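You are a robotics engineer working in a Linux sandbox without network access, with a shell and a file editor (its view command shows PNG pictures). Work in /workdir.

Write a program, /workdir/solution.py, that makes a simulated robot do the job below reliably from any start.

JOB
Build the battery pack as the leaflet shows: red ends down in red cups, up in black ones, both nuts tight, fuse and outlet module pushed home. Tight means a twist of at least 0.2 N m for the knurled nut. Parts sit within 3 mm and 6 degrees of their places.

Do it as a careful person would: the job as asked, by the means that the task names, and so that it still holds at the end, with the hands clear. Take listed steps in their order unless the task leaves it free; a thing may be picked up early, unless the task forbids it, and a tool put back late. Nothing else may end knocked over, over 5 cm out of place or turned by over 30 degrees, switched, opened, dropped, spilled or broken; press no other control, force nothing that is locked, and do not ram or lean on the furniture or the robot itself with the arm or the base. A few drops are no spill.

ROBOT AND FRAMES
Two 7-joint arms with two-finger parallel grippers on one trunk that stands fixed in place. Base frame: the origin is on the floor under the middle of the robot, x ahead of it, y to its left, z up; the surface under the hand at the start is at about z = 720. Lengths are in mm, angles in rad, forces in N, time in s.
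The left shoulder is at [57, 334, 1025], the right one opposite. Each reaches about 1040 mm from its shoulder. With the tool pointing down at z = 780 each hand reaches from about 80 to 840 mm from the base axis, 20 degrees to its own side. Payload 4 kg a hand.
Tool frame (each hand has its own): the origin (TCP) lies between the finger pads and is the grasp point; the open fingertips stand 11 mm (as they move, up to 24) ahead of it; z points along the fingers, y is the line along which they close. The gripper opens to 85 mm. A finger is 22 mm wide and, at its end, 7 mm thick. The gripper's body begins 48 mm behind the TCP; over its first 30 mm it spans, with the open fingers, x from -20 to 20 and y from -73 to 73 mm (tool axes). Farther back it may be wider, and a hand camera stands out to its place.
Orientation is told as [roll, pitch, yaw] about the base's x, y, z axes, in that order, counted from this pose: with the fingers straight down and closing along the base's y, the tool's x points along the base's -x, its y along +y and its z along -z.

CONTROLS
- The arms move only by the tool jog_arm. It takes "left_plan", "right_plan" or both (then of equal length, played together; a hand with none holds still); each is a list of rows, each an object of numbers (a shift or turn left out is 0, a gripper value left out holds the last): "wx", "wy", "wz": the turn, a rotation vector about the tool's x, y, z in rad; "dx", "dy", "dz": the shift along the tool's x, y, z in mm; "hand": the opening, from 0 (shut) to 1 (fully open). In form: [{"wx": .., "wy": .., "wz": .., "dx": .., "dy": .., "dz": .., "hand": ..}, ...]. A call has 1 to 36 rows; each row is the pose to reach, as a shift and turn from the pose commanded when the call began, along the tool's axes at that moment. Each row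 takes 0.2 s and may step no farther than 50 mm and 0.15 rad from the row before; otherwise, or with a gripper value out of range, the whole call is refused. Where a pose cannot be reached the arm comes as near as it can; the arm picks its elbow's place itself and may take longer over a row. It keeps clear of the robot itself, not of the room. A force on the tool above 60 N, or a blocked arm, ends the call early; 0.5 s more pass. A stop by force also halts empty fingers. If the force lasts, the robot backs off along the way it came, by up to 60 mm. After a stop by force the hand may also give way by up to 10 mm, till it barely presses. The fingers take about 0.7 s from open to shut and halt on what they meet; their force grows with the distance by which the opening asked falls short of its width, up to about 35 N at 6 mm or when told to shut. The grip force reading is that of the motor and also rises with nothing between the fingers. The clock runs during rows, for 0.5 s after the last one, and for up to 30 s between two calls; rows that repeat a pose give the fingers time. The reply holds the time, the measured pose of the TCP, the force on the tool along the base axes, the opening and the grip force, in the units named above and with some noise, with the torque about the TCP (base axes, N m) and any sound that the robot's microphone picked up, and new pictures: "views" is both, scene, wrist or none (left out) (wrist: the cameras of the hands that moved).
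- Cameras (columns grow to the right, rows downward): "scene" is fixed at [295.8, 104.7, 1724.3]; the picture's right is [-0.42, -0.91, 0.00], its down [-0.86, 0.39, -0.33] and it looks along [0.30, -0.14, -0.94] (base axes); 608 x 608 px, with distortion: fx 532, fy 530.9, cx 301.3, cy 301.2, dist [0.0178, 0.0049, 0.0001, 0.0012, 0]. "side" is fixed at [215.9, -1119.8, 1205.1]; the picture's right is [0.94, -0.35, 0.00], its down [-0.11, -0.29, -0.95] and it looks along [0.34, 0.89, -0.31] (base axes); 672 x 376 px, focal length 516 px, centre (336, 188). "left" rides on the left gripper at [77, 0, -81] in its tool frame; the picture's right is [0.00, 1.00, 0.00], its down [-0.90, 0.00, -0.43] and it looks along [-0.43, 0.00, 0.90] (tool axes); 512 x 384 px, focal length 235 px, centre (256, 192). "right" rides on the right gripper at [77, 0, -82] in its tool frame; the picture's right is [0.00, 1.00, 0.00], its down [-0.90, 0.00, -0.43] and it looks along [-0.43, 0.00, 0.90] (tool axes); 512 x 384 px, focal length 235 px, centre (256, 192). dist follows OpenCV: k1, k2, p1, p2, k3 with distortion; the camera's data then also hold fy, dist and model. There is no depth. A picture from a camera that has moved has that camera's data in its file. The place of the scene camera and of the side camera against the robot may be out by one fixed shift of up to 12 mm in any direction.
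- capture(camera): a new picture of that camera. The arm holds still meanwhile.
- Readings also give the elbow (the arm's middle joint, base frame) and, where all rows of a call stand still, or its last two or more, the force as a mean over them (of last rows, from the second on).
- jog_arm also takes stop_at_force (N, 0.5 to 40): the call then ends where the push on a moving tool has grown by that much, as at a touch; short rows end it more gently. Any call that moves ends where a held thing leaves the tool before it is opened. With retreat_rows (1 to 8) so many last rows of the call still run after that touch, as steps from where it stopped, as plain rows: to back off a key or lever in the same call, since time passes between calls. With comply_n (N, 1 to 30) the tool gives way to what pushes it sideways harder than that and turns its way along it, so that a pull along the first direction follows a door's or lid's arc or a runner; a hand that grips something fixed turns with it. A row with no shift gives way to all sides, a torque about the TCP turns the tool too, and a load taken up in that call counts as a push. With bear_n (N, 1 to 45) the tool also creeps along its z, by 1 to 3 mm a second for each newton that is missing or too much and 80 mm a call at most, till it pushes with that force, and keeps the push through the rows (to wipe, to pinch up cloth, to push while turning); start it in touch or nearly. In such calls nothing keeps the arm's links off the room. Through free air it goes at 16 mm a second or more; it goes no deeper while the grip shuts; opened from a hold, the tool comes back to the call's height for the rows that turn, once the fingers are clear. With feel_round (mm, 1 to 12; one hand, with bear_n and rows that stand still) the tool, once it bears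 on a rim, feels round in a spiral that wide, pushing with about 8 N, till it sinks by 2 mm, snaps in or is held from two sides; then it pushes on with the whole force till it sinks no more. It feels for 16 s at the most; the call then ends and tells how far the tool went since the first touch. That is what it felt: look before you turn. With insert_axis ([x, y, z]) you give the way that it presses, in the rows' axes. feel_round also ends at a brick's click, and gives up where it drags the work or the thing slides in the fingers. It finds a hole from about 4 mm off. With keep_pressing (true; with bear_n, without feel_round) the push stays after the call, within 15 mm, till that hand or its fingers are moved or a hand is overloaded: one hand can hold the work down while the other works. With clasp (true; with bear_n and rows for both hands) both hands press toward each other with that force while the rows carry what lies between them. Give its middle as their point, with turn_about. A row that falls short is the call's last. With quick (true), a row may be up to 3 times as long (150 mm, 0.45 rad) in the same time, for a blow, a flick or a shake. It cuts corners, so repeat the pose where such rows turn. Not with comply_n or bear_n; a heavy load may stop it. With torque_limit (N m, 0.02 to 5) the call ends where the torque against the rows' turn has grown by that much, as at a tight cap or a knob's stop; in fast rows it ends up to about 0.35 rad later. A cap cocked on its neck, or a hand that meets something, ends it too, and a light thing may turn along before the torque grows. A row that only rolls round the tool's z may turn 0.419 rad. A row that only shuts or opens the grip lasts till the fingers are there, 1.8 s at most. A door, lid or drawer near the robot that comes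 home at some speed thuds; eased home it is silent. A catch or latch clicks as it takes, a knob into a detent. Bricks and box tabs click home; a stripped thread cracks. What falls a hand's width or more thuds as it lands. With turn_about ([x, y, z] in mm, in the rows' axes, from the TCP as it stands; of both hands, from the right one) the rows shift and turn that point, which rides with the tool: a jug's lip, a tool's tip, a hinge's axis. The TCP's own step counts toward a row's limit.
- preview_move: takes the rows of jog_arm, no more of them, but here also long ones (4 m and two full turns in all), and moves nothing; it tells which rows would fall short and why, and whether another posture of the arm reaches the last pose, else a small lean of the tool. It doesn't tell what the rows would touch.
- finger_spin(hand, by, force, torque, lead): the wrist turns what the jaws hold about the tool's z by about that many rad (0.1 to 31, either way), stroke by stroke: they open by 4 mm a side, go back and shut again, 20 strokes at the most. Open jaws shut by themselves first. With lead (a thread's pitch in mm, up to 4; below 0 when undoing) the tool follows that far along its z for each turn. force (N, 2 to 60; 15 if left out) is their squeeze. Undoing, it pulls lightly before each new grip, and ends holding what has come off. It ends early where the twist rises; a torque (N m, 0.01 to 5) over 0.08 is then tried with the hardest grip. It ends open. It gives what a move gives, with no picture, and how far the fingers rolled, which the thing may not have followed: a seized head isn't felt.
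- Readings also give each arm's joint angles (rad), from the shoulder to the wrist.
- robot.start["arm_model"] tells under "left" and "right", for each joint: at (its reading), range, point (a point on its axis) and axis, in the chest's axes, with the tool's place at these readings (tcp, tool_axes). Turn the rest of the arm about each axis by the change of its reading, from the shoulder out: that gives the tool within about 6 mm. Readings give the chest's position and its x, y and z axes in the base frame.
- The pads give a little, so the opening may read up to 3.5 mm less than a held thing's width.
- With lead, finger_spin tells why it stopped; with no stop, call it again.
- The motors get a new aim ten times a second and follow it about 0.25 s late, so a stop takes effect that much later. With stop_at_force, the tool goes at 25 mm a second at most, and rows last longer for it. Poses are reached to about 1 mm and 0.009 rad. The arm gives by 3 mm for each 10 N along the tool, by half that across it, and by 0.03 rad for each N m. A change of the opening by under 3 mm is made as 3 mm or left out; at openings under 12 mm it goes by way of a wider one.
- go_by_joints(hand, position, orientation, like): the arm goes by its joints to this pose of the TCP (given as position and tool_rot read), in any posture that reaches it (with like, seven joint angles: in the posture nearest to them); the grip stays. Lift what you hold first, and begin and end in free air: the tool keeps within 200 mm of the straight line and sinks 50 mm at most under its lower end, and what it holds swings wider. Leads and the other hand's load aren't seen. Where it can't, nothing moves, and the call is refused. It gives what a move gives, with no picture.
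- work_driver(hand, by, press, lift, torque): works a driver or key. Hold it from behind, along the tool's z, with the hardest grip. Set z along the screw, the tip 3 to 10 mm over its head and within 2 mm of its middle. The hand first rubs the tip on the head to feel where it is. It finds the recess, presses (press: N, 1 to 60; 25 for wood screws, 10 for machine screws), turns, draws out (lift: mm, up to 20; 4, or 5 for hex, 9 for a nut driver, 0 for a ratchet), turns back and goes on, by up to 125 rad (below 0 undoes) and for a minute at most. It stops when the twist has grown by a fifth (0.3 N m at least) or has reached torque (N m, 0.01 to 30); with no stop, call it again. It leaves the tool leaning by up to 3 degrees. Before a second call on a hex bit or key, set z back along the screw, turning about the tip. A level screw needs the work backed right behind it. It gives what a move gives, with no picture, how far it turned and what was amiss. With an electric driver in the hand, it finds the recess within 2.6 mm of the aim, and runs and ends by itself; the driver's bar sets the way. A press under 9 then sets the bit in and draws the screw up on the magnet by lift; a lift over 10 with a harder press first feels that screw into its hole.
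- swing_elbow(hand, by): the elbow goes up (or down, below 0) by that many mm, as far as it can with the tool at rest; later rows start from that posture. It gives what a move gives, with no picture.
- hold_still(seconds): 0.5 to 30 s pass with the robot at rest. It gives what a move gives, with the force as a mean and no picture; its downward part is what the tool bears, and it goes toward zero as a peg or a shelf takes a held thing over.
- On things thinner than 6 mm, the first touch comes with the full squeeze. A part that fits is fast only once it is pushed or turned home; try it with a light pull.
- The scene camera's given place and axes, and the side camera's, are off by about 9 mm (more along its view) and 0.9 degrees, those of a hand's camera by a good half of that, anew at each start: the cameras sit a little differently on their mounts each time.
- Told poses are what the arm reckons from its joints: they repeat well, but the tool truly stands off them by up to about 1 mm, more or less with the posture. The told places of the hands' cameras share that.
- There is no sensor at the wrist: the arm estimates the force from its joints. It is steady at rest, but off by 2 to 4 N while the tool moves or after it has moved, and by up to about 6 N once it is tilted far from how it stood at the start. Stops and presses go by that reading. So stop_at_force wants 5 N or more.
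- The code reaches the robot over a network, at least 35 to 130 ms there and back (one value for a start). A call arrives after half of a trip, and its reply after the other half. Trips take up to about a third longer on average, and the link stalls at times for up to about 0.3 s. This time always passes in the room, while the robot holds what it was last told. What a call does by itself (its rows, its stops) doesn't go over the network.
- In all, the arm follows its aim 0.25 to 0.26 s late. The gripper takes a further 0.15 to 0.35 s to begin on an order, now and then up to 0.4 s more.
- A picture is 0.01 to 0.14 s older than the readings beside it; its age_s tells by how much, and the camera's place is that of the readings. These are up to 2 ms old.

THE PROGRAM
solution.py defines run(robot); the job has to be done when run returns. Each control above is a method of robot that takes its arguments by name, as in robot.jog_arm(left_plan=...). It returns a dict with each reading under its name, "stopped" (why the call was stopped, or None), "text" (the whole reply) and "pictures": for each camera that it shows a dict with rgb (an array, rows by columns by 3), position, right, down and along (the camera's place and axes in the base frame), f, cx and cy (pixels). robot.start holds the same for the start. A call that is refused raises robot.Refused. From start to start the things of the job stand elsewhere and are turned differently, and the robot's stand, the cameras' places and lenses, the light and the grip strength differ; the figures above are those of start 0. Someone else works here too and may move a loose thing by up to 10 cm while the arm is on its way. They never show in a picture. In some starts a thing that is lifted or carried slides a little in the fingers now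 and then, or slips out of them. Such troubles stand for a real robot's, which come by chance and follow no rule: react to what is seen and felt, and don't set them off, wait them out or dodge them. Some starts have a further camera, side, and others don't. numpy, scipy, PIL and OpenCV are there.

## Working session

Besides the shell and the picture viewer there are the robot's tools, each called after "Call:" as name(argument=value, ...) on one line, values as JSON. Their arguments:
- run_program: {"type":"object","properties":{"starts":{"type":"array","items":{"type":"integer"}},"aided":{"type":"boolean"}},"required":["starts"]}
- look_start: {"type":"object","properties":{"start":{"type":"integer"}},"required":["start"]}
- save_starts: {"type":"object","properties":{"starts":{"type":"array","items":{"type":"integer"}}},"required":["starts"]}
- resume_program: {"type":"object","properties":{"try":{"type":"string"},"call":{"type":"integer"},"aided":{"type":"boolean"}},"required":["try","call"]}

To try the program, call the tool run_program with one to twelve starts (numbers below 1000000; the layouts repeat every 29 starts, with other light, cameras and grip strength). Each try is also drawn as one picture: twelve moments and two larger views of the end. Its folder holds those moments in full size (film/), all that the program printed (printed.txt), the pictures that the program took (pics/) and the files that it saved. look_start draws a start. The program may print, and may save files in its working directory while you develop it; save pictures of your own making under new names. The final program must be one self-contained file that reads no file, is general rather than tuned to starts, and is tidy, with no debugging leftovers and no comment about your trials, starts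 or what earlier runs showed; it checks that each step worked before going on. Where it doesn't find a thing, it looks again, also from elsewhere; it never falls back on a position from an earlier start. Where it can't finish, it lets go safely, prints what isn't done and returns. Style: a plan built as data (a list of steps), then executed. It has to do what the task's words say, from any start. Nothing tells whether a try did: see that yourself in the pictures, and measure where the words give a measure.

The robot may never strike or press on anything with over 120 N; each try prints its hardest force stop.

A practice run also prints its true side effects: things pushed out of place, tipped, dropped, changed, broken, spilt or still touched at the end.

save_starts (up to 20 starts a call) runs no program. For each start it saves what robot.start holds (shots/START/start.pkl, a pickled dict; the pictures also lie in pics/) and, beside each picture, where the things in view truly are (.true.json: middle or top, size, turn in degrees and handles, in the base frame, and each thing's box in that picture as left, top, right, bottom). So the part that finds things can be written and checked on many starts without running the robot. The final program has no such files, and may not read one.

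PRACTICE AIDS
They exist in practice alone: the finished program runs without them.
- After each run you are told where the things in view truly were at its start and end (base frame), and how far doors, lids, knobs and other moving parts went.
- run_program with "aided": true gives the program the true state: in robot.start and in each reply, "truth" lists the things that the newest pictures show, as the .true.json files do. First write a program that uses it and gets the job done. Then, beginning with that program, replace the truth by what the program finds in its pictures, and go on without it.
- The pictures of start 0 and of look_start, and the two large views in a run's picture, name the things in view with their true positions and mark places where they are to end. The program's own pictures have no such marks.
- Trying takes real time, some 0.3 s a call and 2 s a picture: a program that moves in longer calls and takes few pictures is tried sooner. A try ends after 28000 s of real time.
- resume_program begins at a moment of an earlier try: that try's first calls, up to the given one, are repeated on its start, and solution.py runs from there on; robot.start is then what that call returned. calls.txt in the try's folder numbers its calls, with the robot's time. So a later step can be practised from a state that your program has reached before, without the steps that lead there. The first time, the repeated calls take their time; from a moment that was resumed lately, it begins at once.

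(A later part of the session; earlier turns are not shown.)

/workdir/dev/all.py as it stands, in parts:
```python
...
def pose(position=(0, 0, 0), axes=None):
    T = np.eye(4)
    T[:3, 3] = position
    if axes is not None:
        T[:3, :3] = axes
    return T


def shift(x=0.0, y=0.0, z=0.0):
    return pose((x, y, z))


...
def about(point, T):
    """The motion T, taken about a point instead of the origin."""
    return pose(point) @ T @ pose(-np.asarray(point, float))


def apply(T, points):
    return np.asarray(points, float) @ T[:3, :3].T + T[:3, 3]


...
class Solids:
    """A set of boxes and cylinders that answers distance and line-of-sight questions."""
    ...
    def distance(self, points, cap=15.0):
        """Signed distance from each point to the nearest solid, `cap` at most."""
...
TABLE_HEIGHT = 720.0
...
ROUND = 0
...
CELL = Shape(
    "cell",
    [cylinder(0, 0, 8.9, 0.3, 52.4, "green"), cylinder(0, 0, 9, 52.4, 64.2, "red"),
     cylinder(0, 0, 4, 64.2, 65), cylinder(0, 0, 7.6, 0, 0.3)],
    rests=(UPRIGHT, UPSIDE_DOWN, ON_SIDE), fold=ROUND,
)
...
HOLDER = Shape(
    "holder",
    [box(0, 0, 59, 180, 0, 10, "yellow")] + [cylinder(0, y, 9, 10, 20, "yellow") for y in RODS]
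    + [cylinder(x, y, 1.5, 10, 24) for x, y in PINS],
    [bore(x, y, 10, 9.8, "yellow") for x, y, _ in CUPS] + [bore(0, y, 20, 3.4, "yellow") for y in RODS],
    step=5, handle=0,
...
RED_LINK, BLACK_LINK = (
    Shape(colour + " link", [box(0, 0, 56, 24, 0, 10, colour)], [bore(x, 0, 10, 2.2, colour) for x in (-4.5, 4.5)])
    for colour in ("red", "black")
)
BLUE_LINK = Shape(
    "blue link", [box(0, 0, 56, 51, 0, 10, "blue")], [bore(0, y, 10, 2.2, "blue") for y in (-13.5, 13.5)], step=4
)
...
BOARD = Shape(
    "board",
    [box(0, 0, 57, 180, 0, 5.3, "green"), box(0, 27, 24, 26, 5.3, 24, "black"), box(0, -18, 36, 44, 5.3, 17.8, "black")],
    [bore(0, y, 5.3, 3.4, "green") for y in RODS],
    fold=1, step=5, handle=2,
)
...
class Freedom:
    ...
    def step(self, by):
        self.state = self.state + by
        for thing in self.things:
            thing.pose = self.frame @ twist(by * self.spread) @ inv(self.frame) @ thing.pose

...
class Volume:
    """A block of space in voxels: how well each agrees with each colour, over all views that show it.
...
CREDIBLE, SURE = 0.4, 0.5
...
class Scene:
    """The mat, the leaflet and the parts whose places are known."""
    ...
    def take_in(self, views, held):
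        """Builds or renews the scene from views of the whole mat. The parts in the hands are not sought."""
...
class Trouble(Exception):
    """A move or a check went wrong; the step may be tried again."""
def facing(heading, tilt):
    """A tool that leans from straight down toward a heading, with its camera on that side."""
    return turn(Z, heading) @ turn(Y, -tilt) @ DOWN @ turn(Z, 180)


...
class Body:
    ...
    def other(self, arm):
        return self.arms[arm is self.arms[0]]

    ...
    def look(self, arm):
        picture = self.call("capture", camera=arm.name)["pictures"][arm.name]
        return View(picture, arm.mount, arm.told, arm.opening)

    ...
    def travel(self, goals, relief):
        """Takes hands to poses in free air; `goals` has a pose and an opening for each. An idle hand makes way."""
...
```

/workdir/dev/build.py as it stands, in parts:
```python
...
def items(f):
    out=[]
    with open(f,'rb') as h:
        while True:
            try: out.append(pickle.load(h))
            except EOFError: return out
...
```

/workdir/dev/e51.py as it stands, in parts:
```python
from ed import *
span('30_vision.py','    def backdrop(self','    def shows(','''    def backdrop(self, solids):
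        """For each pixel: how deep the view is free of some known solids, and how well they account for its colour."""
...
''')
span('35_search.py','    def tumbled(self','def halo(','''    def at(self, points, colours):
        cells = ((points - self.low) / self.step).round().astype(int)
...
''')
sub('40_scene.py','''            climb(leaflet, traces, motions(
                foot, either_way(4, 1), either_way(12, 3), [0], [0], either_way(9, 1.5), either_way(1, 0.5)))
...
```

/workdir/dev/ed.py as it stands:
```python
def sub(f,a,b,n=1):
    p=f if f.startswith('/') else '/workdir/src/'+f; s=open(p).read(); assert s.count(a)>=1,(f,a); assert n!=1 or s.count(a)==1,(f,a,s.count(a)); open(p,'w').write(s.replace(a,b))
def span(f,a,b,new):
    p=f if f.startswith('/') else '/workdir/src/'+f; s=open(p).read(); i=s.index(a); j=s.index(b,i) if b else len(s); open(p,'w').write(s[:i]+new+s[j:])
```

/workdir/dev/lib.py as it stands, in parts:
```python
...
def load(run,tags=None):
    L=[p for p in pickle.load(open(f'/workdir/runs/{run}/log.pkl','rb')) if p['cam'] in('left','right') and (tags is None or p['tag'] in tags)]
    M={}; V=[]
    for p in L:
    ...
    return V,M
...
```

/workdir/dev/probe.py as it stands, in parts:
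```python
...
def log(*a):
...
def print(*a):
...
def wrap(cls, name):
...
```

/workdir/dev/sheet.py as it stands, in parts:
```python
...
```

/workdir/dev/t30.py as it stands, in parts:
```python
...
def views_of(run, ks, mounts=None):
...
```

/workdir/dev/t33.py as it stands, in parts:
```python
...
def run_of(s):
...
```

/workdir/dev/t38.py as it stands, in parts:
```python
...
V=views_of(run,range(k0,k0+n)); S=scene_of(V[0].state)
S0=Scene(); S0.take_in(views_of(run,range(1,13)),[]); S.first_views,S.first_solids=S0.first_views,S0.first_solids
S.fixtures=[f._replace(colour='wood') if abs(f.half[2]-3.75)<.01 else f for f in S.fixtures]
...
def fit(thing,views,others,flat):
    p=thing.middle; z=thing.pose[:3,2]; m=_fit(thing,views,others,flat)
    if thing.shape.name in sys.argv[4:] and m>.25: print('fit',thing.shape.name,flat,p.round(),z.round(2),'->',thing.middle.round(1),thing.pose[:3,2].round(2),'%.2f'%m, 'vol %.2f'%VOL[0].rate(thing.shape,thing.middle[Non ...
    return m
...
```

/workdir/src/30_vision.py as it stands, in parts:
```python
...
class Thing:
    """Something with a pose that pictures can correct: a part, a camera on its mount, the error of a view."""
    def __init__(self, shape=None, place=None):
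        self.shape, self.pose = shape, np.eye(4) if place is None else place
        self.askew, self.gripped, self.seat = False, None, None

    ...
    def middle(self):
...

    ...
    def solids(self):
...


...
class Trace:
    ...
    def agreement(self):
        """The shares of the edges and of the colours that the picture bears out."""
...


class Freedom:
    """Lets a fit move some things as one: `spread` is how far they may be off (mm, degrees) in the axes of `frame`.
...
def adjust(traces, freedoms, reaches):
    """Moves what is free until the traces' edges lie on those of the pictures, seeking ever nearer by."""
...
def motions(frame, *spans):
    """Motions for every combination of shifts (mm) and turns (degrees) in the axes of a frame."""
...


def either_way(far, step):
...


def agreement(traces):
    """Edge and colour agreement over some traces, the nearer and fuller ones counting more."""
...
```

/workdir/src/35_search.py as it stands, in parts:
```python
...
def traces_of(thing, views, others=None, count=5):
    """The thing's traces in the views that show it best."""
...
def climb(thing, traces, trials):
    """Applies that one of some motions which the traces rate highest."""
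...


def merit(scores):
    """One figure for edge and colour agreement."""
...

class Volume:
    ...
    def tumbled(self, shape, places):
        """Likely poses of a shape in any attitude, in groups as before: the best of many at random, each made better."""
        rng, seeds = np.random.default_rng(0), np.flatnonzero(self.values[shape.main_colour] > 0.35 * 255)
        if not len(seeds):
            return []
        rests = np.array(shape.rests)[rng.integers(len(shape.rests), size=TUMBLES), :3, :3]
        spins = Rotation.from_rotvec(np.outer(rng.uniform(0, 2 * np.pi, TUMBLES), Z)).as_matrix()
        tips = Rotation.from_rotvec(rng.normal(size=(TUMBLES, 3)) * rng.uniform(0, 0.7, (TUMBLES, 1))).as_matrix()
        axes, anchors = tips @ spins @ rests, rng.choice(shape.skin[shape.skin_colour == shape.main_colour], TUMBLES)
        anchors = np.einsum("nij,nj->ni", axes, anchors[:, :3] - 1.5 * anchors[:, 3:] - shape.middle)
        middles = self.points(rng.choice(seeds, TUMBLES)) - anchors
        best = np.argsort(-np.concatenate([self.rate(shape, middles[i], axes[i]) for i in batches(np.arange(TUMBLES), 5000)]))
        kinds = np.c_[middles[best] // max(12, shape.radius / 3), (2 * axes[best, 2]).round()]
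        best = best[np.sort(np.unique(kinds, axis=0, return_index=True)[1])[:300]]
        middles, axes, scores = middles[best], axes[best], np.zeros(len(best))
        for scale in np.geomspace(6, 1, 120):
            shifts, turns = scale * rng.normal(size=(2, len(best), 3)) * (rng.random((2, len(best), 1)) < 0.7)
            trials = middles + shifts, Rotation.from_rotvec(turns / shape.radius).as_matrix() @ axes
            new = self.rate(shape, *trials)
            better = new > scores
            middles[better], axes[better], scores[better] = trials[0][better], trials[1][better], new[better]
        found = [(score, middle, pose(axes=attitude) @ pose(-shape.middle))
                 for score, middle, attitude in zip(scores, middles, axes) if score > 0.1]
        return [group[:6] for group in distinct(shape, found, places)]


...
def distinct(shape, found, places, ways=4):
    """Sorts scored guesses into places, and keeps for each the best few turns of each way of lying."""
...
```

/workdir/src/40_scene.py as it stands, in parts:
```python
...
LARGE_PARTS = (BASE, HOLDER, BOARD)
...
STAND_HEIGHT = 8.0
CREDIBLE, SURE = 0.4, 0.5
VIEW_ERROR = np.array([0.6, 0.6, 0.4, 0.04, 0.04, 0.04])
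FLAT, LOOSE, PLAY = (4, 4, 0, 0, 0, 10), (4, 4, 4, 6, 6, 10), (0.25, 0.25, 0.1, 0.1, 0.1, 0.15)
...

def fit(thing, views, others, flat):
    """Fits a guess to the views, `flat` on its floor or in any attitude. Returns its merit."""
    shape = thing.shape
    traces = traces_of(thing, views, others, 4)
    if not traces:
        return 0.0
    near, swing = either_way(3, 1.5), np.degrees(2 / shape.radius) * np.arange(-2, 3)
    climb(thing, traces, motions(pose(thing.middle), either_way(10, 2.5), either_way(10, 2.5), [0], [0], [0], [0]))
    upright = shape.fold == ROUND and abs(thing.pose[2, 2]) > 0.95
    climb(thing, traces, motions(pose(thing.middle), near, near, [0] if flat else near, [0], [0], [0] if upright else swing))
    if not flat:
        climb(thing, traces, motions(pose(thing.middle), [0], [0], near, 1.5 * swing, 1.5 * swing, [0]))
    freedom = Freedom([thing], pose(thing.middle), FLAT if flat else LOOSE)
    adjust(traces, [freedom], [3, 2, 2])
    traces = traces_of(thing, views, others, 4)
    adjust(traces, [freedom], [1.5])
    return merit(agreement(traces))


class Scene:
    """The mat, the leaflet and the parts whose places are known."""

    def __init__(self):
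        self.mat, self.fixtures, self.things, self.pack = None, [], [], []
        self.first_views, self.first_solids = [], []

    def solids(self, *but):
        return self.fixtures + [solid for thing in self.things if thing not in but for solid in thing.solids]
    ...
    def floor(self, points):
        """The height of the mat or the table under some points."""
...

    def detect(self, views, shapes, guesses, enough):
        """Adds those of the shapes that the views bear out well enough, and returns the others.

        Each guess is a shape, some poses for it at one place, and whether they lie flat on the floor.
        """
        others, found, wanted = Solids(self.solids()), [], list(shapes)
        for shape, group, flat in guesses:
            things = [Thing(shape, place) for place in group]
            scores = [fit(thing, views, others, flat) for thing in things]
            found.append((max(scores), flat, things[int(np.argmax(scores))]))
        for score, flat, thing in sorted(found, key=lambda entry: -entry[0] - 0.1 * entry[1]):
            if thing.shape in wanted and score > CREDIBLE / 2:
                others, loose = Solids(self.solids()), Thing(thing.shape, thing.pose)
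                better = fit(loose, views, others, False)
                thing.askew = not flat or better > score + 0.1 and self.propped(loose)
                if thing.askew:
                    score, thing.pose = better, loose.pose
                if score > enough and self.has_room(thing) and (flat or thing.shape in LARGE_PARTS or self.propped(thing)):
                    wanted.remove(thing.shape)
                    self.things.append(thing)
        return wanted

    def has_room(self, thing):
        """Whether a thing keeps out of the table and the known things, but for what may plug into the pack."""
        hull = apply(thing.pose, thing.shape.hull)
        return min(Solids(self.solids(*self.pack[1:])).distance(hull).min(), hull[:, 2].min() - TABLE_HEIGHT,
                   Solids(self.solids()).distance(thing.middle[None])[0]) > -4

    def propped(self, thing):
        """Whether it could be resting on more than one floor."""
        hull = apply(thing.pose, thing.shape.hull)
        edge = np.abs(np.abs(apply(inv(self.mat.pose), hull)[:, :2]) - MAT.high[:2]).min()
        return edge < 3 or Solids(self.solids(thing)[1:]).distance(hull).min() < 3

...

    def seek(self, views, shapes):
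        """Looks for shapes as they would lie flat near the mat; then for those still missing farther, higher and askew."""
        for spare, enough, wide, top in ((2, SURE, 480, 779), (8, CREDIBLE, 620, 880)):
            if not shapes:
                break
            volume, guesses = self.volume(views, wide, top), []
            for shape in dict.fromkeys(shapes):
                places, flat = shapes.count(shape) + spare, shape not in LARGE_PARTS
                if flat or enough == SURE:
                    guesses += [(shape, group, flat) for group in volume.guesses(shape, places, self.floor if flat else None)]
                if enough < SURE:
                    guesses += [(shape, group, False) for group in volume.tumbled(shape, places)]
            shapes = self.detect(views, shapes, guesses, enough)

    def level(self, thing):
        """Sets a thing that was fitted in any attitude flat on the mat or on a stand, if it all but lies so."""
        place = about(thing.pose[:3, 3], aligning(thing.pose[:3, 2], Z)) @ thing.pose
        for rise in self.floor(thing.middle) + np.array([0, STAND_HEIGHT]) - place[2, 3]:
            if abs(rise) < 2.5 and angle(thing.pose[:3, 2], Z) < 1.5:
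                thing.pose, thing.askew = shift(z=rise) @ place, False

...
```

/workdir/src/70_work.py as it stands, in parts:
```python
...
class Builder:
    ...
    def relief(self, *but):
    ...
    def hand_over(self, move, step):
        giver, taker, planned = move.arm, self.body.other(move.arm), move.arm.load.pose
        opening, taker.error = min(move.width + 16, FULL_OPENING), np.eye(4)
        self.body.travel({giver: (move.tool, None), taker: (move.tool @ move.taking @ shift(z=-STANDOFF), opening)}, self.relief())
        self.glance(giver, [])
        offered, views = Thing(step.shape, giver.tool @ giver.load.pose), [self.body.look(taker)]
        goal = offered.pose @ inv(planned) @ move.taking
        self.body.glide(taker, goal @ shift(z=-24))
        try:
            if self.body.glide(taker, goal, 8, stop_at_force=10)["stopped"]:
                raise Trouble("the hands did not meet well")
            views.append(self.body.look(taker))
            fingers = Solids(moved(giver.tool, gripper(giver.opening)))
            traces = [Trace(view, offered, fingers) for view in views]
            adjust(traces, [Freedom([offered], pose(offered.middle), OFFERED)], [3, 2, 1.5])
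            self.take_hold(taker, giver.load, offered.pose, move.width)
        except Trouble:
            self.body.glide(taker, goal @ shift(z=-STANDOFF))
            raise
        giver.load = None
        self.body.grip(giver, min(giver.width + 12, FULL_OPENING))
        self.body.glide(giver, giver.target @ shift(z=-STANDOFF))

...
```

View /workdir/v/m.jpg

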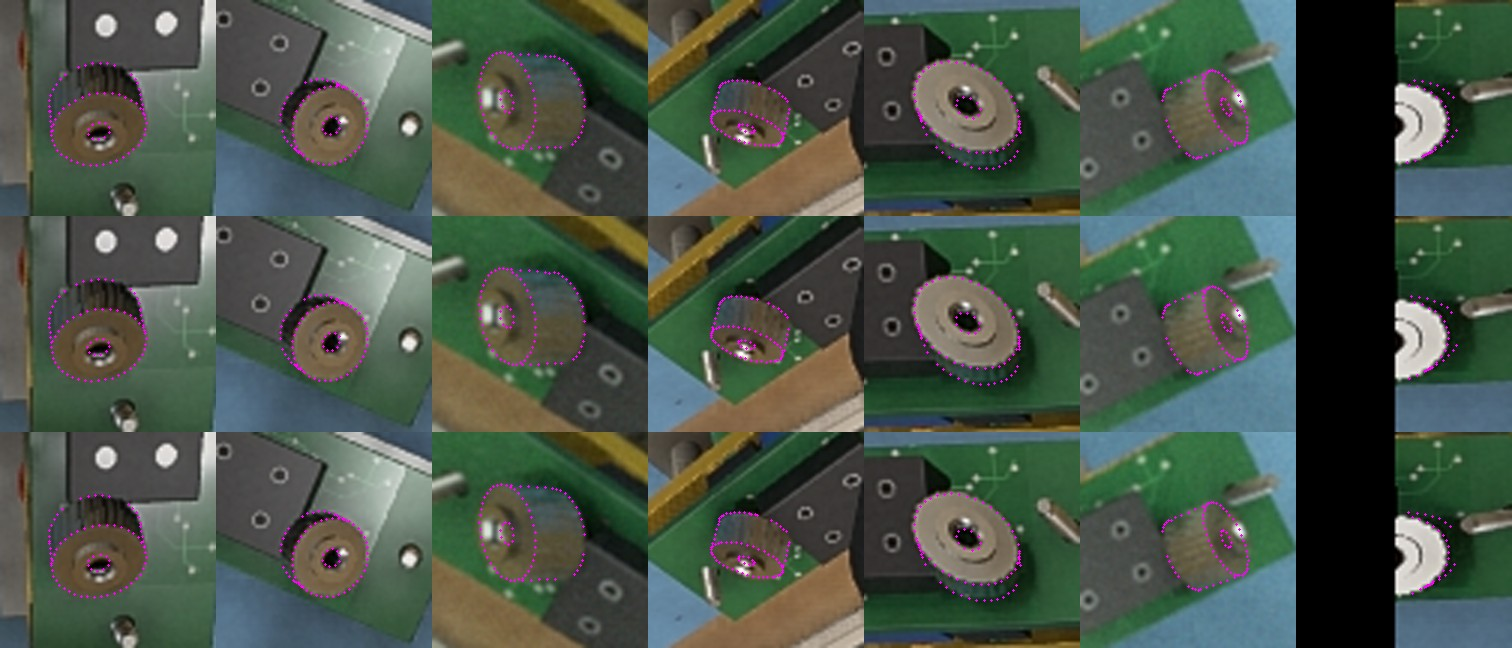

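```bash
cd /workdir/dev; cat > e52.py <<'E'
from ed import *
span('40_scene.py','def fit(thing','class Scene:','''def fit(thing, views, others, flat):
    """Fits a guess to the views, `flat` on its floor or in any attitude. Returns its merit, and notes its evidence."""
    shape, thing.evidence = thing.shape, 0.0
    traces = traces_of(thing, views, others, 4)
    if not traces:
        return 0.0
    near, swing = either_way(3, 1.5), np.degrees(2 / shape.radius) * np.arange(-2, 3)
    climb(thing, traces, motions(pose(thing.middle), either_way(10, 2.5), either_way(10, 2.5), [0], [0], [0], [0]))
    upright = shape.fold == ROUND and abs(thing.pose[2, 2]) > 0.95
    climb(thing, traces, motions(pose(thing.middle), near, near, [0] if flat else near, [0], [0], [0] if upright else swing))
    if not flat:
        climb(thing, traces, motions(pose(thing.middle), [0], [0], near, 1.5 * swing, 1.5 * swing, [0]))
    freedom = Freedom([thing], pose(thing.middle), FLAT if flat else LOOSE)
    adjust(traces, [freedom], [3, 2, 2])
    traces = traces_of(thing, views, others, 4)
    adjust(traces, [freedom], [1.5])
    score = merit(agreement(traces))
    thing.evidence = (score - CREDIBLE / 2) * sum(len(trace.rows) for trace in traces)
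    return score * (len(traces) > 1 or flat)


''')
sub('30_vision.py','self.askew, self.gripped, self.seat = False, None, None','self.askew, self.gripped, self.seat, self.evidence = False, None, None, 0.0')
span('40_scene.py','    def detect(self','    def has_room(','''    def detect(self, views, shapes, guesses, enough):
        """Adds those of the shapes that the views bear out well enough, and returns the others.

        Each guess is a shape, some poses for it at one place, and whether they lie flat on the floor.
        """
        others, found, wanted = Solids(self.solids()), [], list(shapes)
        for shape, group, flat in guesses:
            things = [Thing(shape, place) for place in group]
            for count in (None,) if flat else (None, 8, 4):
                scores = {thing: fit(thing, views, others, flat) for thing in things[:count]}
                things = sorted(scores, key=lambda thing: -scores[thing] if flat else -thing.evidence * self.could_rest(thing))
            found.append((scores[things[0]], flat, things[0]))
        for score, flat, thing in sorted(found, key=lambda entry: -entry[0] - 0.1 * entry[1]):
            if thing.shape in wanted and score > CREDIBLE / 2:
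                others, loose = Solids(self.solids()), Thing(thing.shape, thing.pose)
                better = fit(loose, views, others, False)
                thing.askew = not flat or better > score + 0.1 and self.propped(loose)
                if thing.askew:
                    score, thing.pose = better, loose.pose
                if score > enough and self.could_rest(thing):
                    wanted.remove(thing.shape)
                    self.things.append(thing)
        return wanted

''')
span('40_scene.py','    def has_room(','    def propped(','''    def could_rest(self, thing):
        """Whether a thing lies on something, but keeps out of the table and the known things, save what it may plug into."""
        hull, known = apply(thing.pose, thing.shape.hull), Solids(self.solids())
        height = hull[:, 2].min() - TABLE_HEIGHT
        room = min(height, Solids(self.solids(*self.pack[1:])).distance(hull).min(), known.distance(thing.middle[None])[0])
        return room > -4 and min(height, known.distance(hull).min()) < 3 + STAND_HEIGHT * (thing.shape in LARGE_PARTS)

''')
sub('40_scene.py',"volume.tumbled(shape, places)]","volume.tumbled(shape, places - spare // 2)]")
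sub('35_search.py','''        return [group[:6] for group in distinct(shape, found, places)]
''','''        turns = [pose(axes=axes) for axes in Rotation.random(40, rng).as_matrix() if shape.radius < 30]
        return [group[:8] + [group[0] @ about(shape.middle, way) for way in turns] for group in distinct(shape, found, places)]
''')
E
python e52.py; sed -i 's/S.first_views,S.first_solids=S0.first_views,S0.first_solids/S.first_views,S.first_solids,S.fixtures=S0.first_views,S0.first_solids,S0.fixtures/; s/and m>.25/and m>.5/' t38.py
python t38.py 015_start50 183 12 nut
```

```text
   review 2.3s
   __init__ 2.5s
   __init__ 2.5s
   guesses 0.1s
fit nut False [903. -97. 733.] [-0.6 -0.8  0. ] -> [ 908.8 -100.1  732.2] [-0.75 -0.65 -0.13] 0.54 vol 0.00 all 0.52 5
   detect 0.8s
   __init__ 4.3s
   __init__ 4.4s
   guesses 0.4s
   tumbled 1.3s
fit nut False [ 715. -140.  827.] [0.55 0.34 0.77] -> [ 710.  -142.   827.2] [0.51 0.43 0.75] 0.51 vol 0.45 all 0.47 7
fit nut False [ 715. -140.  827.] [-0.08 -0.3   0.95] -> [ 710.4 -140.5  831.9] [ 0.03 -0.52  0.85] 0.67 vol 0.39 all 0.64 7
fit nut False [ 715. -140.  827.] [-0.   -0.63  0.78] -> [ 710.4 -140.4  832. ] [ 0.03 -0.53  0.85] 0.67 vol 0.42 all 0.65 7
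fit nut False [ 710. -140.  832.] [ 0.03 -0.53  0.85] -> [ 710.4 -140.5  832. ] [ 0.02 -0.52  0.85] 0.67 vol 0.42 all 0.65 7
fit nut False [ 710. -140.  832.] [ 0.03 -0.52  0.85] -> [ 710.4 -140.4  832. ] [ 0.03 -0.52  0.85] 0.66 vol 0.41 all 0.65 7
fit nut False [ 723. -127.  828.] [ 0.37  0.93 -0.06] -> [ 718.9 -124.3  822.3] [ 0.13  0.99 -0.02] 0.52 vol -0.02 all 0.51 5
fit nut False [ 725. -127.  828.] [ 0.15  0.92 -0.36] -> [ 725.  -124.3  827. ] [ 0.02  1.   -0.05] 0.54 vol -0.03 all 0.49 6
fit nut False [ 710. -140.  832.] [ 0.03 -0.52  0.85] -> [ 710.4 -140.5  832. ] [ 0.03 -0.52  0.85] 0.67 vol 0.40 all 0.65 7
fit nut False [ 710. -140.  832.] [ 0.02 -0.52  0.85] -> [ 710.4 -140.4  831.9] [ 0.03 -0.52  0.85] 0.67 vol 0.41 all 0.65 7
fit nut False [ 710. -140.  832.] [ 0.03 -0.52  0.85] -> [ 710.4 -140.5  832. ] [ 0.03 -0.52  0.85] 0.67 vol 0.40 all 0.65 7
   detect 18.2s
cpu 38 [] [('fuse', array([ 567., -287.,  740.]), array([0.23, 0.97, 0.  ])), ('outlet', array([ 592., -407.,  747.]), array([-0.,  0.,  1.])), ('nut', array([ 710., -140.,  832.]), array([ 0.03, -0.52,  0.85]))]
```

```bash
cd /workdir/runs; grep -H "EXAM" 01[35]*/log.txt | grep -E "link|holder|board" | cut -c1-150 | head -20
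```

```text
013_start12/log.txt:   v144 EXAM board merit 0.64 off [ 0.45 -0.05  0.01  1.88] far 0.65 [ 0.53 -0.04 -0.1   1.95]
013_start13/log.txt:   v94 EXAM red link merit 0.64 off [ 0.61  0.11  0.23 -0.23] far 0.67 [ 2.16  0.04  0.2  -8.08]
013_start13/log.txt:   v109 EXAM blue link merit 0.41 off [ 0.67  0.02  0.22 -0.65] far 0.59 [ 1.23  0.05  0.85 -3.82]
015_start44/log.txt:   v93 EXAM red link merit 0.67 off [ 0.17 -0.04  0.16  0.08] far 0.69 [-0.17  0.07  0.72 -0.64]
015_start47/log.txt:   v105 EXAM red link merit 0.83 off [ 0.08  0.08  0.02 -0.27] far 0.85 [-0.13  0.08  0.29 -0.68]
015_start47/log.txt:   v122 EXAM blue link merit 0.58 off [0.07 0.03 0.23 1.  ] far 0.79 [-0.16  0.08  2.02  3.67]
015_start50/log.txt:   v110 EXAM red link merit 0.66 off [ 0.78  0.04  0.4  -0.36] far 0.72 [-0.15  0.05  2.15 -1.35]
015_start50/log.txt:   v117 EXAM black link merit 0.50 off [ 1.18 -0.13  0.45 -0.09] far 0.68 [ 0.26  0.12  2.87 -0.04]
015_start50/log.txt:   v124 EXAM blue link merit 0.57 off [-0.17 -0.07  0.11  0.75] far 0.75 [-0.06  0.14  1.37  3.26]
015_start59/log.txt:   v84 EXAM black link merit 0.53 off [ 0.85  0.06  0.3  -0.11] far 0.70 [ 0.14  0.19  2.66 -1.22]
015_start60/log.txt:   v93 EXAM red link merit 0.61 off [ 0.29 -0.09  0.13 -0.  ] far 0.61 [ 0.23 -0.06  0.26 -0.29]
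```

```bash
cd /workdir/dev; cat > e53.py <<'E'
from ed import *
sub('40_scene.py','''            things = [Thing(shape, place) for place in group]
            for count in (None,) if flat else (None, 8, 4):
                scores = {thing: fit(thing, views, others, flat) for thing in things[:count]}
                things = sorted(scores, key=lambda thing: -scores[thing] if flat else -thing.evidence * self.could_rest(thing))
            found.append((scores[things[0]], flat, things[0]))
''','''            things = [Thing(shape, place) for place in group]
            for ways in ([],) if flat else (QUARTER_TURNS if shape.radius < 45 else [], [], []):
                scores = {thing: fit(thing, views, others, flat) for thing in things}
                things.sort(key=lambda thing: -scores[thing] if flat else -thing.evidence * self.could_rest(thing))
                things[5:] = [Thing(shape, things[0].pose @ about(shape.handle.centres[0], way)) for way in ways]
            found.append((scores[things[0]], flat, things[0]))
''')
sub('40_scene.py','VIEW_ERROR =','QUARTER_TURNS = [pose(axes=axes) for axes in Rotation.create_group("O").as_matrix()]\nVIEW_ERROR =')
E
python e53.py; python t38.py 015_start50 183 12 | tail -2; (python t33.py 1,2,4,5,6,7,10,11,12,13 > /tmp/a.txt 2>&1 &) ; python t33.py 17,21,44,46,47,48,49,50,51,59,60 ; cat /tmp/a.txt
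```

```text
   detect 24.2s
cpu 44 [] [('fuse', array([ 567., -287.,  740.]), array([0.23, 0.97, 0.  ])), ('outlet', array([ 592., -407.,  747.]), array([-0.,  0.,  1.])), ('nut', array([ 710., -142.,  834.]), array([-0.03,  0.52, -0.85]))]
17 cpu 52 [] [] base 0.64 blac 0.78 blue 0.87 boar 0.69 cell 0.65 fuse 0.72 hold 0.74 nut 0.75 outl 0.87 red  0.85 slee 0.70
21 cpu 56 [] [] base 0.67 blac 0.88 blue 0.86 boar 0.75 cell 0.62 fuse 0.65 hold 0.75 nut 0.75 outl 0.88 red  0.88 slee 0.85
44 cpu 55 [] [] base 0.66 blac 0.76 blue 0.90 boar 0.73 cell 0.62 fuse 0.64 hold 0.73 nut 0.80 outl 0.86 red  0.85 slee 0.85
46 cpu 53 [] [] base 0.63 blac 0.75 blue 0.67 boar 0.71 cell 0.67 fuse 0.69 hold 0.74 nut 0.72 outl 0.85 red  0.83 slee 0.75
47 cpu 32 [] [] base 0.67 blac 0.79 blue 0.85 boar 0.75 cell 0.65 fuse 0.72 hold 0.73 nut 0.77 outl 0.82 red  0.91 slee 0.75
48 cpu 84 [] [] base 0.69 blac 0.83 blue 0.85 boar 0.74 cell 0.63 fuse 0.69 hold 0.74 nut 0.82 outl 0.77 red  0.89 slee 0.84
49 cpu 64 [] [] base 0.67 blac 0.78 blue 0.88 boar 0.78 cell 0.61 fuse 0.62 hold 0.71 nut 0.81 outl 0.80 red  0.86 slee 0.75
Still running in the background as job /tmp/bash_jobs.1000/0f2a7e9994a0 (pid 30924).
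```

```bash
tail -15 /tmp/bash_jobs.1000/0f2a7e9994a0/stdout; uptime; cd /workdir/dev; cat > t44.py <<'E'
from t33 import *
import cProfile,pstats
V=views_of(run_of(int(sys.argv[1])),range(1,13)); S=Scene()
for cls,name in ((Volume,'__init__'),(Volume,'guesses'),(Volume,'tumbled'),(Scene,'detect'),(Scene,'calibrate'),(Scene,'find_leaflet')):
    def w(old,name):
        def f(*a,**k):
            t=time.process_time(); r=old(*a,**k); print('  ',name,'%.1fs'%(time.process_time()-t),end=''); return r
        return f
    setattr(cls,name,w(getattr(cls,name),name))
S.take_in(V,[])
E
python t44.py 48
```

```text
49 cpu 64 [] [] base 0.67 blac 0.78 blue 0.88 boar 0.78 cell 0.61 fuse 0.62 hold 0.71 nut 0.81 outl 0.80 red  0.86 slee 0.75
50 cpu 86 [] [] base 0.66 blac 0.83 blue 0.84 boar 0.75 cell 0.59 fuse 0.64 hold 0.71 nut 0.59 outl 0.86 red  0.89 slee 0.82
51 cpu 53 [] [] base 0.68 blac 0.82 blue 0.89 boar 0.76 cell 0.61 fuse 0.72 hold 0.73 nut 0.83 outl 0.88 red  0.91 slee 0.84
59 cpu 55 [] [] base 0.63 blac 0.65 blue 0.80 boar 0.68 cell 0.62 fuse 0.62 hold 0.74 nut 0.70 outl 0.59 red  0.83 slee 0.83
60 cpu 61 [] [] base 0.65 blac 0.85 blue 0.92 boar 0.75 cell 0.59 fuse 0.71 hold 0.66 nut 0.84 outl 0.72 red  0.88 slee 0.78
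1 cpu 53 [] [] base 0.66 blac 0.80 blue 0.90 boar 0.75 cell 0.58 fuse 0.69 hold 0.71 nut 0.78 outl 0.66 red  0.89 slee 0.83
2 cpu 33 [] [] base 0.64 blac 0.80 blue 0.90 boar 0.77 cell 0.62 fuse 0.66 hold 0.68 nut 0.81 outl 0.67 red  0.83 slee 0.73
4 cpu 74 [] [] base 0.66 blac 0.82 blue 0.58 boar 0.75 cell 0.54(0.64,0.73) fuse 0.71 hold 0.72 nut 0.80 outl 0.76 red  0.92 slee 0.75
5 cpu 81 [] [] base 0.65 blac 0.81 blue 0.88 boar 0.76 cell 0.61 fuse 0.62 hold 0.69 nut 0.76 outl 0.85 red  0.86 slee 0.69
6 cpu 60 [] [] base 0.68 blac 0.89 blue 0.89 boar 0.80 cell 0.62 fuse 0.71 hold 0.72 nut 0.84 outl 0.87 red  0.93 slee 0.72
7 cpu 54 [] [] base 0.67 blac 0.79 blue 0.91 boar 0.74 cell 0.65 fuse 0.68 hold 0.73 nut 0.81 outl 0.92 red  0.88 slee 0.85
10 cpu 65 [] [] base 0.63 blac 0.72 blue 0.88 boar 0.69 cell 0.58 fuse 0.60 hold 0.73 nut 0.84 outl 0.80 red  0.84 slee 0.83
11 cpu 34 [] [] base 0.68 blac 0.80 blue 0.89 boar 0.79 cell 0.67 fuse 0.68 hold 0.73 nut 0.87 outl 0.92 red  0.88 slee 0.72
12 cpu 35 [] [] base 0.67 blac 0.77 blue 0.87 boar 0.73 cell 0.57 fuse 0.62 hold 0.70 nut 0.75 outl 0.90 red  0.88 slee 0.79
13 cpu 54 [] [] base 0.65 blac 0.89 blue 0.87 boar 0.75 cell 0.56 fuse 0.61 hold 0.70 nut 0.83 outl 0.88 red  0.85 slee 0.82
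 15:04:52 up 10:47,  0 users,  load average: 1.23, 1.68, 1.20
   __init__ 0.0s   guesses 0.3s   calibrate 0.2s   __init__ 0.1s   guesses 0.1s   find_leaflet 0.3s   __init__ 1.3s   guesses 1.0s   guesses 0.1s   guesses 0.3s   detect 10.9s   calibrate 0.6s   __init__ 1.6s   guesses 0.2s   guesses 0.0s   guesses 0.0s   guesses 0.1s   guesses 0.1s   detect 5.1s   __init__ 3.9s   guesses 0.1s   tumbled 1.1s   detect 14.7s   __init__ 2.3s   guesses 0.4s   guesses 0.4s   guesses 0.9s   detect 3.5s   __init__ 4.0s   guesses 0.5s   tumbled 1.1s   detect 24.1s   calibrate 1.0s
```

```bash
cd /workdir/dev; cat > t44.py <<'E'
from t33 import *
import lib
for s in eval(sys.argv[1]):
    V=views_of(run_of(s),range(1,13)); S=Scene()
    class Stop(Exception): pass
    old=Scene.detect
    def detect(self,views,shapes,guesses,enough):
        if enough<SURE:
            guesses=[g for g in guesses if g[2]]
        n=len(self.things); r=old(self,views,shapes,guesses,enough)
        if enough<SURE: print(s,'stage 2:',[(t.shape.name,t.middle.round(),t.askew,'%.2f'%merit(agreement(traces_of(t,V,Solids(S.solids(t)),4)))) for t in self.things[n:]],[x.name for x in r])
        return r
    Scene.detect=detect; tb=Volume.tumbled; Volume.tumbled=lambda *a:[]
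    S.take_in(V,[]); Scene.detect=old
E
(python t44.py 48,5,4,50 > /tmp/a.txt &); python t44.py 17,44,10,1; cat /tmp/a.txt
```

```text
17 stage 2: [('cell', array([516., 189., 764.]), False, '0.72')] []
44 stage 2: [('cell', array([514., 227., 764.]), False, '0.65')] []
10 stage 2: [('cell', array([636., 107., 764.]), False, '0.71'), ('cell', array([519., 208., 764.]), False, '0.69'), ('cell', array([741., 339., 764.]), False, '0.68'), ('cell', array([655., 157., 764.]), False, '0.66')] []
1 stage 2: [('cell', array([500., 267., 764.]), False, '0.63')] []
```

```bash
cd /workdir/dev; cat /tmp/a.txt; cat > e54.py <<'E'
from ed import *
span('40_scene.py','    def seek(self','    def level(','''    def seek(self, views, shapes):
        """Looks for shapes as they would lie flat near the mat; then for those still missing farther, higher and askew."""
        for spare, thorough in ((1, False), (8, False), (4, True)):
            if not shapes:
                break
            volume, guesses = self.volume(views, *((620, 880) if thorough else (480, 779))), []
            for shape in dict.fromkeys(shapes):
                places, flat = shapes.count(shape) + spare, shape not in LARGE_PARTS
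                if flat or not thorough:
                    guesses += [(shape, group, flat) for group in volume.guesses(shape, places, self.floor if flat else None)]
                if thorough:
                    guesses += [(shape, group, False) for group in volume.tumbled(shape, places)]
            shapes = self.detect(views, shapes, guesses, CREDIBLE if thorough else SURE)

''')
sub('40_scene.py','''            for ways in ([],) if flat else (QUARTER_TURNS if shape.radius < 45 else [], [], []):
''','''            for ways in ([],) if enough == SURE or flat else (QUARTER_TURNS if shape.radius < 45 else [], [], []):
''')
sub('70_work.py','''        except Trouble:
            self.failures.append((move.arm, move.taking if move.kind == "pass" else move.tool))
            raise
''','''        except Trouble:
            self.failures.append((move.arm, move.taking if move.kind == "pass" else move.tool))
            if move.thing in self.scene.loose and self.troubles:
                self.scene.things.remove(move.thing)
            raise
''')
E
python e54.py; cat > x8.py <<'E'
# stress test: let go of parts on the way, at random
import random
MOST_TROUBLES = 6
RNG = random.Random(); ST = dict(drop=False, seen=set())
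@wrap(Body, 'play')
def _(old, self, paths, openings=None, **k):
    h = self.holder
    if ST['drop'] and ST.get('kind') == 'seat' and h in paths and k.get('quick') and len(paths[h]) > 3:
        n = len(paths[h]); i = n - 1 if RNG.random() < .4 else RNG.randint(n // 3, n - 1)
        openings = dict(openings or {}); ST['drop'] = False
        paths = {a: list(p) + [p[-1]] * 3 for a, p in paths.items()}
        openings = {a: list(openings.get(a, [None] * n)) + [None] * 3 for a in paths}
        i = max(i - 1, 0); openings[h][i:] = [min(h.width + 25, 85)] * (n + 3 - i)
        log('DROP', h.load.shape.name, 'row', i, 'of', n, paths[h][min(i + 2, n)][:3, 3].round())
        h.load = None; old(self, paths, openings, **k)
        raise Trouble('test drop')
    return old(self, paths, openings, **k)
@wrap(Builder, 'deliver')
def _(old, self, move, step):
    if step.shape in (RED_LINK, BLUE_LINK, HOLDER, BOARD) and step.name not in ST['seen'] and UNDER:
        ST['seen'].add(step.name); a = move.arm; o = self.body.other(a)
        try:
            self.body.travel({a: (shift(600, a.side * 50, 960) @ facing(-a.side * 70, 70), None), o: (shift(600, -a.side * 110, 900) @ facing(a.side * 90, 85), 85)}, self.relief())
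            v = self.body.look(o); cv2.imwrite('under_%s.jpg' % step.shape.name.split()[0], v.rgb[..., ::-1])
        except Trouble as e: log('under', e)
    ST['kind'] = 'seat'
    try: return old(self, move, step)
    finally: ST['kind'] = None
UNDER = True
@wrap(Builder, 'carry_out')
def _(old, self, step):
    ST['drop'] = RNG.random() < (.4 if step.shape is CELL else .75)
    r = old(self, step)
    log('RESULT', step.name, r, 'troubles', self.troubles)
    if not r and step.shape not in LARGE_PARTS:
        ST['fails'] = ST.get('fails', 0) + 1
        return ST['fails'] < 2
    return r
E
cat x5.py; sed -n 90,140p probe.py; cat build.py
```

```text
48 stage 2: [('cell', array([750., 206., 764.]), False, '0.69')] []
48 stage 2: [('sleeve', array([653., 299., 760.]), False, '0.84')] []
5 stage 2: [('cell', array([828., 220., 764.]), False, '0.60')] []
5 stage 2: [('sleeve', array([492., -91., 760.]), False, '0.68')] []
4 stage 2: [('cell', array([503., 188., 764.]), False, '0.67')] []
4 stage 2: [] ['sleeve']
50 stage 2: [('cell', array([829., 234., 764.]), False, '0.60')] []
50 stage 2: [('nut', array([ 845., -333.,  733.]), False, '0.47')] []
MOST_TROUBLES = 5
@wrap(Builder, 'advance')
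def _(old, self, step):
    if P['clock'] > 2100: raise RuntimeError('too long')
    return old(self, step)
        for v in views: overlay(v, [Trace(v, t, Solids(moved(views[0].hand, gripper(views[0].opening)[:11])))], '%d exam' % v.k)
    return near, far
@wrap(Builder, 'glance')
def _(old, self, arm, things, *a, **k):
    try: return old(self, arm, things, *a, **k)
    finally:
        v = P['view']; hid = moved(v.hand @ arm.load.pose, arm.load.shape.solids) if arm.load else []
        tr = [Trace(v, t, Solids(self.scene.solids(t) + hid)) for t in things] + ([Trace(v, arm.load, Solids(self.scene.solids()), True)] if arm.load else [])
        overlay(v, [t for t in tr if len(t.rows)], '%d %s' % (v.k, P.get('step', '')))
@wrap(Router, 'next_move')
def _(old, self, *a):
    t = time.process_time(); m = old(self, *a)
    if m.kind: log(' MOVE', m.kind, m.arm.name, 'cost %.1f' % m.cost, m.tool[:3, 3].round(1), 'z', m.tool[:3, 2], 'y', m.tool[:3, 1], m.width, '%.1fs' % (time.process_time() - t))
    return m
@wrap(Builder, 'advance')
def _(old, self, step):
    if P.get('step') != step.name: log('STEP', step.name, 't%.0f' % P['clock'], 'call', P['n'])
    P['step'] = step.name; save('states.pkl', dump_state(self)); return old(self, step)
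@wrap(Builder, 'take_stock')
def _(old, self):
    old(self); S = self.scene
    log('STOCK missing', [s.name for s in S.missing(PARTS, [a.load for a in self.body.arms if a.load])], ' '.join('%s%s%s' % (t.shape.name[:4], t.middle.round().astype(int), '' if t.pose[2, 2] > .99 else '/%.0f' % angle(t.pose[:3, 2], Z)) for t in S.loose))
    if P.get('hook'): P.pop('hook')(self)
@wrap(Builder, '__init__')
def _(old, self, robot):
    if RESUME:
        start0, state = pickle.loads(zlib.decompress(base64.b64decode(RESUME)))
        class R0: start = start0
        old(self, R0); self.body.robot = robot
        restore(self, state, True)
        if 'left_position' in robot.start:
            for a in self.body.arms: a.read(robot.start)
    else:
        old(self, robot)
        st = dict(robot.start); st['pictures'] = {c: {x: y for x, y in p.items() if x != 'rgb'} for c, p in st['pictures'].items()}; P['start'] = st
    save('start.pkl', P.get('start') or start0)
    P['b'] = self
_run = run
def run(robot):
    global PLAN
    s = PRINTS.get(tuple(robot.start.get('left_position', ())) + tuple(robot.start.get('right_position', ())))
    log('start', s, os.path.exists('/workdir/src'))
    try: experiment(s, robot)
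    except Exception: log(traceback.format_exc()); builtins.print(traceback.format_exc()[-900:])
    log('END t%.0f calls %d' % (P['clock'], P['n'])); builtins.print('END t%.0f calls %d' % (P['clock'], P['n']))
def only(*names):
    PLAN[:] = [st for st in PLAN if any(st.name.startswith(n) for n in names)]
def experiment(s, robot): _run(robot)
RESUME = None
_miss = Builder.miss
def miss(arm, tool):
import sys,glob,pickle,os,base64,zlib
src=''.join(open(f).read() for f in sorted(glob.glob('/workdir/src/*.py')))
def items(f):
    out=[]
    with open(f,'rb') as h:
        while True:
            try: out.append(pickle.load(h))
            except EOFError: return out
if __name__=='__main__':
    if len(sys.argv)>1:
        pf='/workdir/dev/prints.pkl'
        pr=pickle.load(open(pf,'rb')) if os.path.exists(pf) else {}
        for d in glob.glob('/workdir/shots/*/start.pkl'):
            n=int(d.split('/')[-2])
            if n not in pr.values(): st=pickle.load(open(d,'rb')); pr[tuple(map(float,st['left_position']))+tuple(map(float,st['right_position']))]=n
        pickle.dump(pr,open(pf,'wb'))
        src+=open('/workdir/dev/probe.py').read()+'PRINTS = %r\n'%pr
        if sys.argv[1]!='-': src+=open('/workdir/dev/'+sys.argv[1]).read()
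        if len(sys.argv)>2:
            run,n=sys.argv[2],int(sys.argv[3]); st=[s for s in items(f'/workdir/runs/{run}/states.pkl') if s and s['n']==n][-1]
            src+='RESUME = %r\n'%base64.b64encode(zlib.compress(pickle.dumps((items(f'/workdir/runs/{run}/start.pkl')[0],st))))
    open('/workdir/solution.py','w').write(src); compile(src,'solution.py','exec')
```

```bash
cd /workdir/dev; (python t33.py 4,50 > /tmp/a.txt 2>&1 &) ; timeout 550 python fake.py 15 drop3 2>&1 | tail -12; cat /tmp/a.txt
```

```text
END t72 calls 45
real 0 [112.3, 118.0, 153.1, 169.3, 131.5, 143.4, 176.3, 195.5, 216.9, 372.8, 221.3, 285.2, 274.6, 163.0, 275.5, 284.6, 211.6, 283.7, 346.6]
```

```bash
cd /workdir/dev; sleep 45; cat /tmp/a.txt; cat fake.py | head -70; ls -t | head -5
```

```text
"""python fake.py layout [event ...]: runs solution.py against a kinematic stand-in."""
import sys,os,pickle,time
os.makedirs('/tmp/fake%s'%sys.argv[1],exist_ok=True); os.chdir('/tmp/fake%s'%sys.argv[1]); os.system('rm -f *')
exec(compile(open('/workdir/solution.py').read(),'/workdir/solution.py','exec'))
SHP={s.name:s for s in PARTS}
RGB={None:(.6,.6,.62),'mat':(.43,.58,.69),'wood':(.62,.48,.36),'blue':(.15,.25,.75),'red':(.8,.15,.13),'green':(.2,.5,.25),'yellow':(.85,.72,.2),'orange':(.9,.4,.1),'white':(.9,.9,.9),'ivory':(.9,.9,.88),'grey':(.7,.7,.7),'metal':(.72,.72,.74),'knurl':(.6,.6,.6),'black':(.12,.12,.13)}
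def render(frame,solids,spots):
    u,v=np.meshgrid(np.arange(512)-255.5,np.arange(384)-191.5); D=np.dstack([u/235,v/235,0*u+1])@frame[:3,:3].T; o=frame[:3,3]
    depth=np.where(D[...,2]<0,(720-o[2])/np.minimum(D[...,2],-1e-6),1e5); img=np.zeros((384,512,3))+RGB['wood']
    for s in solids:
        L=apply(inv(frame),solid_hull(s._replace(round=False),1000))
        if (L[:,2]<1).all(): continue
        if (L[:,2]<1).any(): lo,hi=(0,0),(512,384)
        else: px=L[:,:2]/L[:,2:]*235+[256,192]; lo=np.clip(px.min(0)-1,0,[512,384]).astype(int); hi=np.clip(px.max(0)+2,0,[512,384]).astype(int)
        sl=slice(lo[1],hi[1]),slice(lo[0],hi[0]); d=D[sl]@s.frame[:3,:3]
        if not d.size: continue
        d[np.abs(d)<1e-9]=1e-9; p=apply(inv(s.frame),o); a,b=(-s.half-p)/d,(s.half-p)/d; en=np.minimum(a,b); ax=en.argmax(2); t0,t1=en.max(2),np.maximum(a,b).min(2)
        n=-np.sign(d)*np.eye(3)[ax]
        if s.round:
            q=(d[...,:2]**2).sum(2); m=-(d[...,:2]@p[:2])/q; sp=m*m-(p[:2]@p[:2]-s.half[0]**2)/q; sp=np.sign(sp)*np.sqrt(np.abs(sp))
            side=m-sp>t0; t0=np.maximum(t0,m-sp); t1=np.minimum(t1,m+sp); n=np.where(side[...,None],(p+d*t0[...,None])*[1,1,0]/s.half[0],n)
        hit=(t0<t1)&(t0>0)&(t0<depth[sl]); depth[sl][hit]=t0[hit]; img[sl][hit]=np.outer(0.72+0.28*(n[hit]@s.frame[:3,:3].T@unit([.3,.2,1])),RGB[s.colour])
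    W=o+D*depth[...,None]
    for c,r in spots:
        m=(np.abs(W[...,0]-c[0])<r)&(np.abs(W[...,1]-c[1])<r); m[m]=norm(W[m]-c,axis=1)<r; img[m]*=0.45
    return (np.clip(cv2.GaussianBlur(img,(0,0),0.6)+np.random.randn(384,512,3)*0.008,0,1)*255).astype(np.uint8)
class Fake:
    class Refused(Exception): pass
    def __init__(s,layout,events):
        s.start=pickle.load(open(f'/workdir/shots/{layout}/start.pkl','rb')); s.A={n:Arm(n,s.start) for n in('left','right')}; s.t=0; s.events=events; s.picks=0; s.n=0
        for a in s.A.values(): a.loadp=None; a.true=a.told_mount@twist([2,-1,2,.003,-.004,.002])
        m,fx,th=pickle.load(open(f'/workdir/dev/S{layout}.pkl','rb')); s.mat=m; s.things=[Thing(SHP[n],p) for n,p,_ in th]
        f=fx[len(MAT.solids)].frame; s.fixed=moved(m,MAT.solids)+moved(f@shift(-10,0,-6),LEAFLET.solids); s.steps=list(PLAN)
    def one(s,shape): return next(t for t in s.things if t.shape is shape)
    def host(s,st): return s.one(BASE).pose@{'base':np.eye(4),'holder':shift(z=64.7),'board':shift(z=84.7)}[st.host.name]
    def reply(s,stopped=None,text=''):
        r=dict(clock=s.t,stopped=stopped,text=text)
        for n,a in s.A.items():
            q=np.array(a.joint_angles(a.told)); out=unit(a.spans(a.told))
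            r.update({n+'_position':a.told[:3,3].tolist(),n+'_tool_rot':Rotation.from_matrix((a.told@DOWN)[:3,:3]).as_euler('xyz').tolist(),n+'_opening':a.opening,n+'_force':[0,0,0],n+'_mean force':[0,0,0],n+'_finger_force':0,n+'_joint angles':q,n+'_elbow':a.shoulder+out*300+Z*200})
        return r
    def capture(s,camera):
        a=s.A[camera]; so=s.fixed+[x for t in s.things for x in t.solids]
        for b in s.A.values(): so+=moved(b.told,[x._replace(colour='black') for x in gripper(b.opening)[:9 if b is a else 14]])
        spots=[(apply(t.pose,rows[:,:3].mean(0)),norm(rows[0,:3]-rows[:,:3].mean(0))) for t in s.things+[Thing(MAT,s.mat)] for rows,_ in t.shape.edges[sum(len(solid_edges(x)) for x in t.shape.solids):]]
        F=a.told@a.told_mount; return dict(stopped=None,text='',pictures={camera:dict(rgb=render(a.told@a.true,so,spots),position=F[:3,3],right=F[:3,0],down=F[:3,1],along=F[:3,2],f=235.,cx=256.,cy=192.)})
    def preview_move(s,**k): return dict(text='every row is in reach',stopped=None)
    def support(s,t):
        z=apply(t.pose,t.shape.hull)[:,2].min(); on=(np.abs(apply(inv(s.mat),t.middle)[:2])<[170,400]).all(); drop=z-720-12*on
        for st in s.steps:
            if st.shape is t.shape and st.host is not t.shape:
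                d=t.middle-apply(s.host(st)@st.offset,t.shape.middle)
                if norm(d[:2])<4 and d[2]>-6: return d[2]-(st.entry if norm(d[:2])>1.2 and d[2]>st.entry-1 or st.shape is NUT and d[2]>st.entry-1 else 0)
        return drop
    def set_hand(s,a,w):
        if a.load and w>a.width: t,a.load=a.load,None; t.pose=t.pose if any(b.load is t for b in s.A.values()) else shift(z=-s.support(t))@t.pose
        if not a.load and w<a.opening:
            for t in s.things:
                L=apply(inv(a.told)@t.pose,t.shape.hull); m=(np.abs(L[:,0])<11)&(np.abs(L[:,1])<a.opening/2+.5)&(L[:,2]<fingertip(np.ptp(L[:,1]) if np.ptp(L[:,1])<80 else 40))&(L[:,2]>-20)
                if m.sum()>3 and np.ptp(L[m,1])>max(w,4) and t.shape is not BASE:
                    a.loadp=squared(t.shape,inv(a.told)@t.pose,20); L=apply(a.loadp,t.shape.hull); a.load=t; a.width=np.ptp(L[m,1]); s.picks+=1; a.since=0
        a.opening=a.width-1.5 if a.load else max(w,0.5)
    def jog_arm(s,stop_at_force=None,bear_n=None,**k):
        stopped=None; s.t+=.55; s.n+=1
        for n,a in s.A.items():
            rows=k.get(n+'_plan'); 
            if not rows: continue
            assert len(rows)<=36; A=a.aim; prev=np.zeros(6); s.t+=.2*len(rows)/len([x for x in k if x.endswith('plan')])
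            for row in rows:
                v=np.array([row.get(x,0) for x in('dx','dy','dz','wx','wy','wz')],float); f=3 if k.get('quick') else 1
all.py
x8.py
e54.py
t44.py
S2.pkl
```

```bash
cd /workdir/dev; python build.py -; timeout 550 python fake.py 15 drop3 2>&1 | tail -12; cat /tmp/a.txt
```

```text
4 cpu 59 ['sleeve'] [('spacer sleeve', [497.0, 128.0, 760.0], 60)] base 0.66 blac 0.82 blue 0.58 boar 0.75 cell 0.54(0.64,0.73) fuse 0.71 hold 0.72 nut 0.80 outl 0.76 red  0.92 slee 0.86
50 cpu 63 [] [] base 0.66 blac 0.83 blue 0.84 boar 0.75 cell 0.59 fuse 0.64 hold 0.71 nut 0.58 outl 0.86 red  0.89 slee 0.82
```

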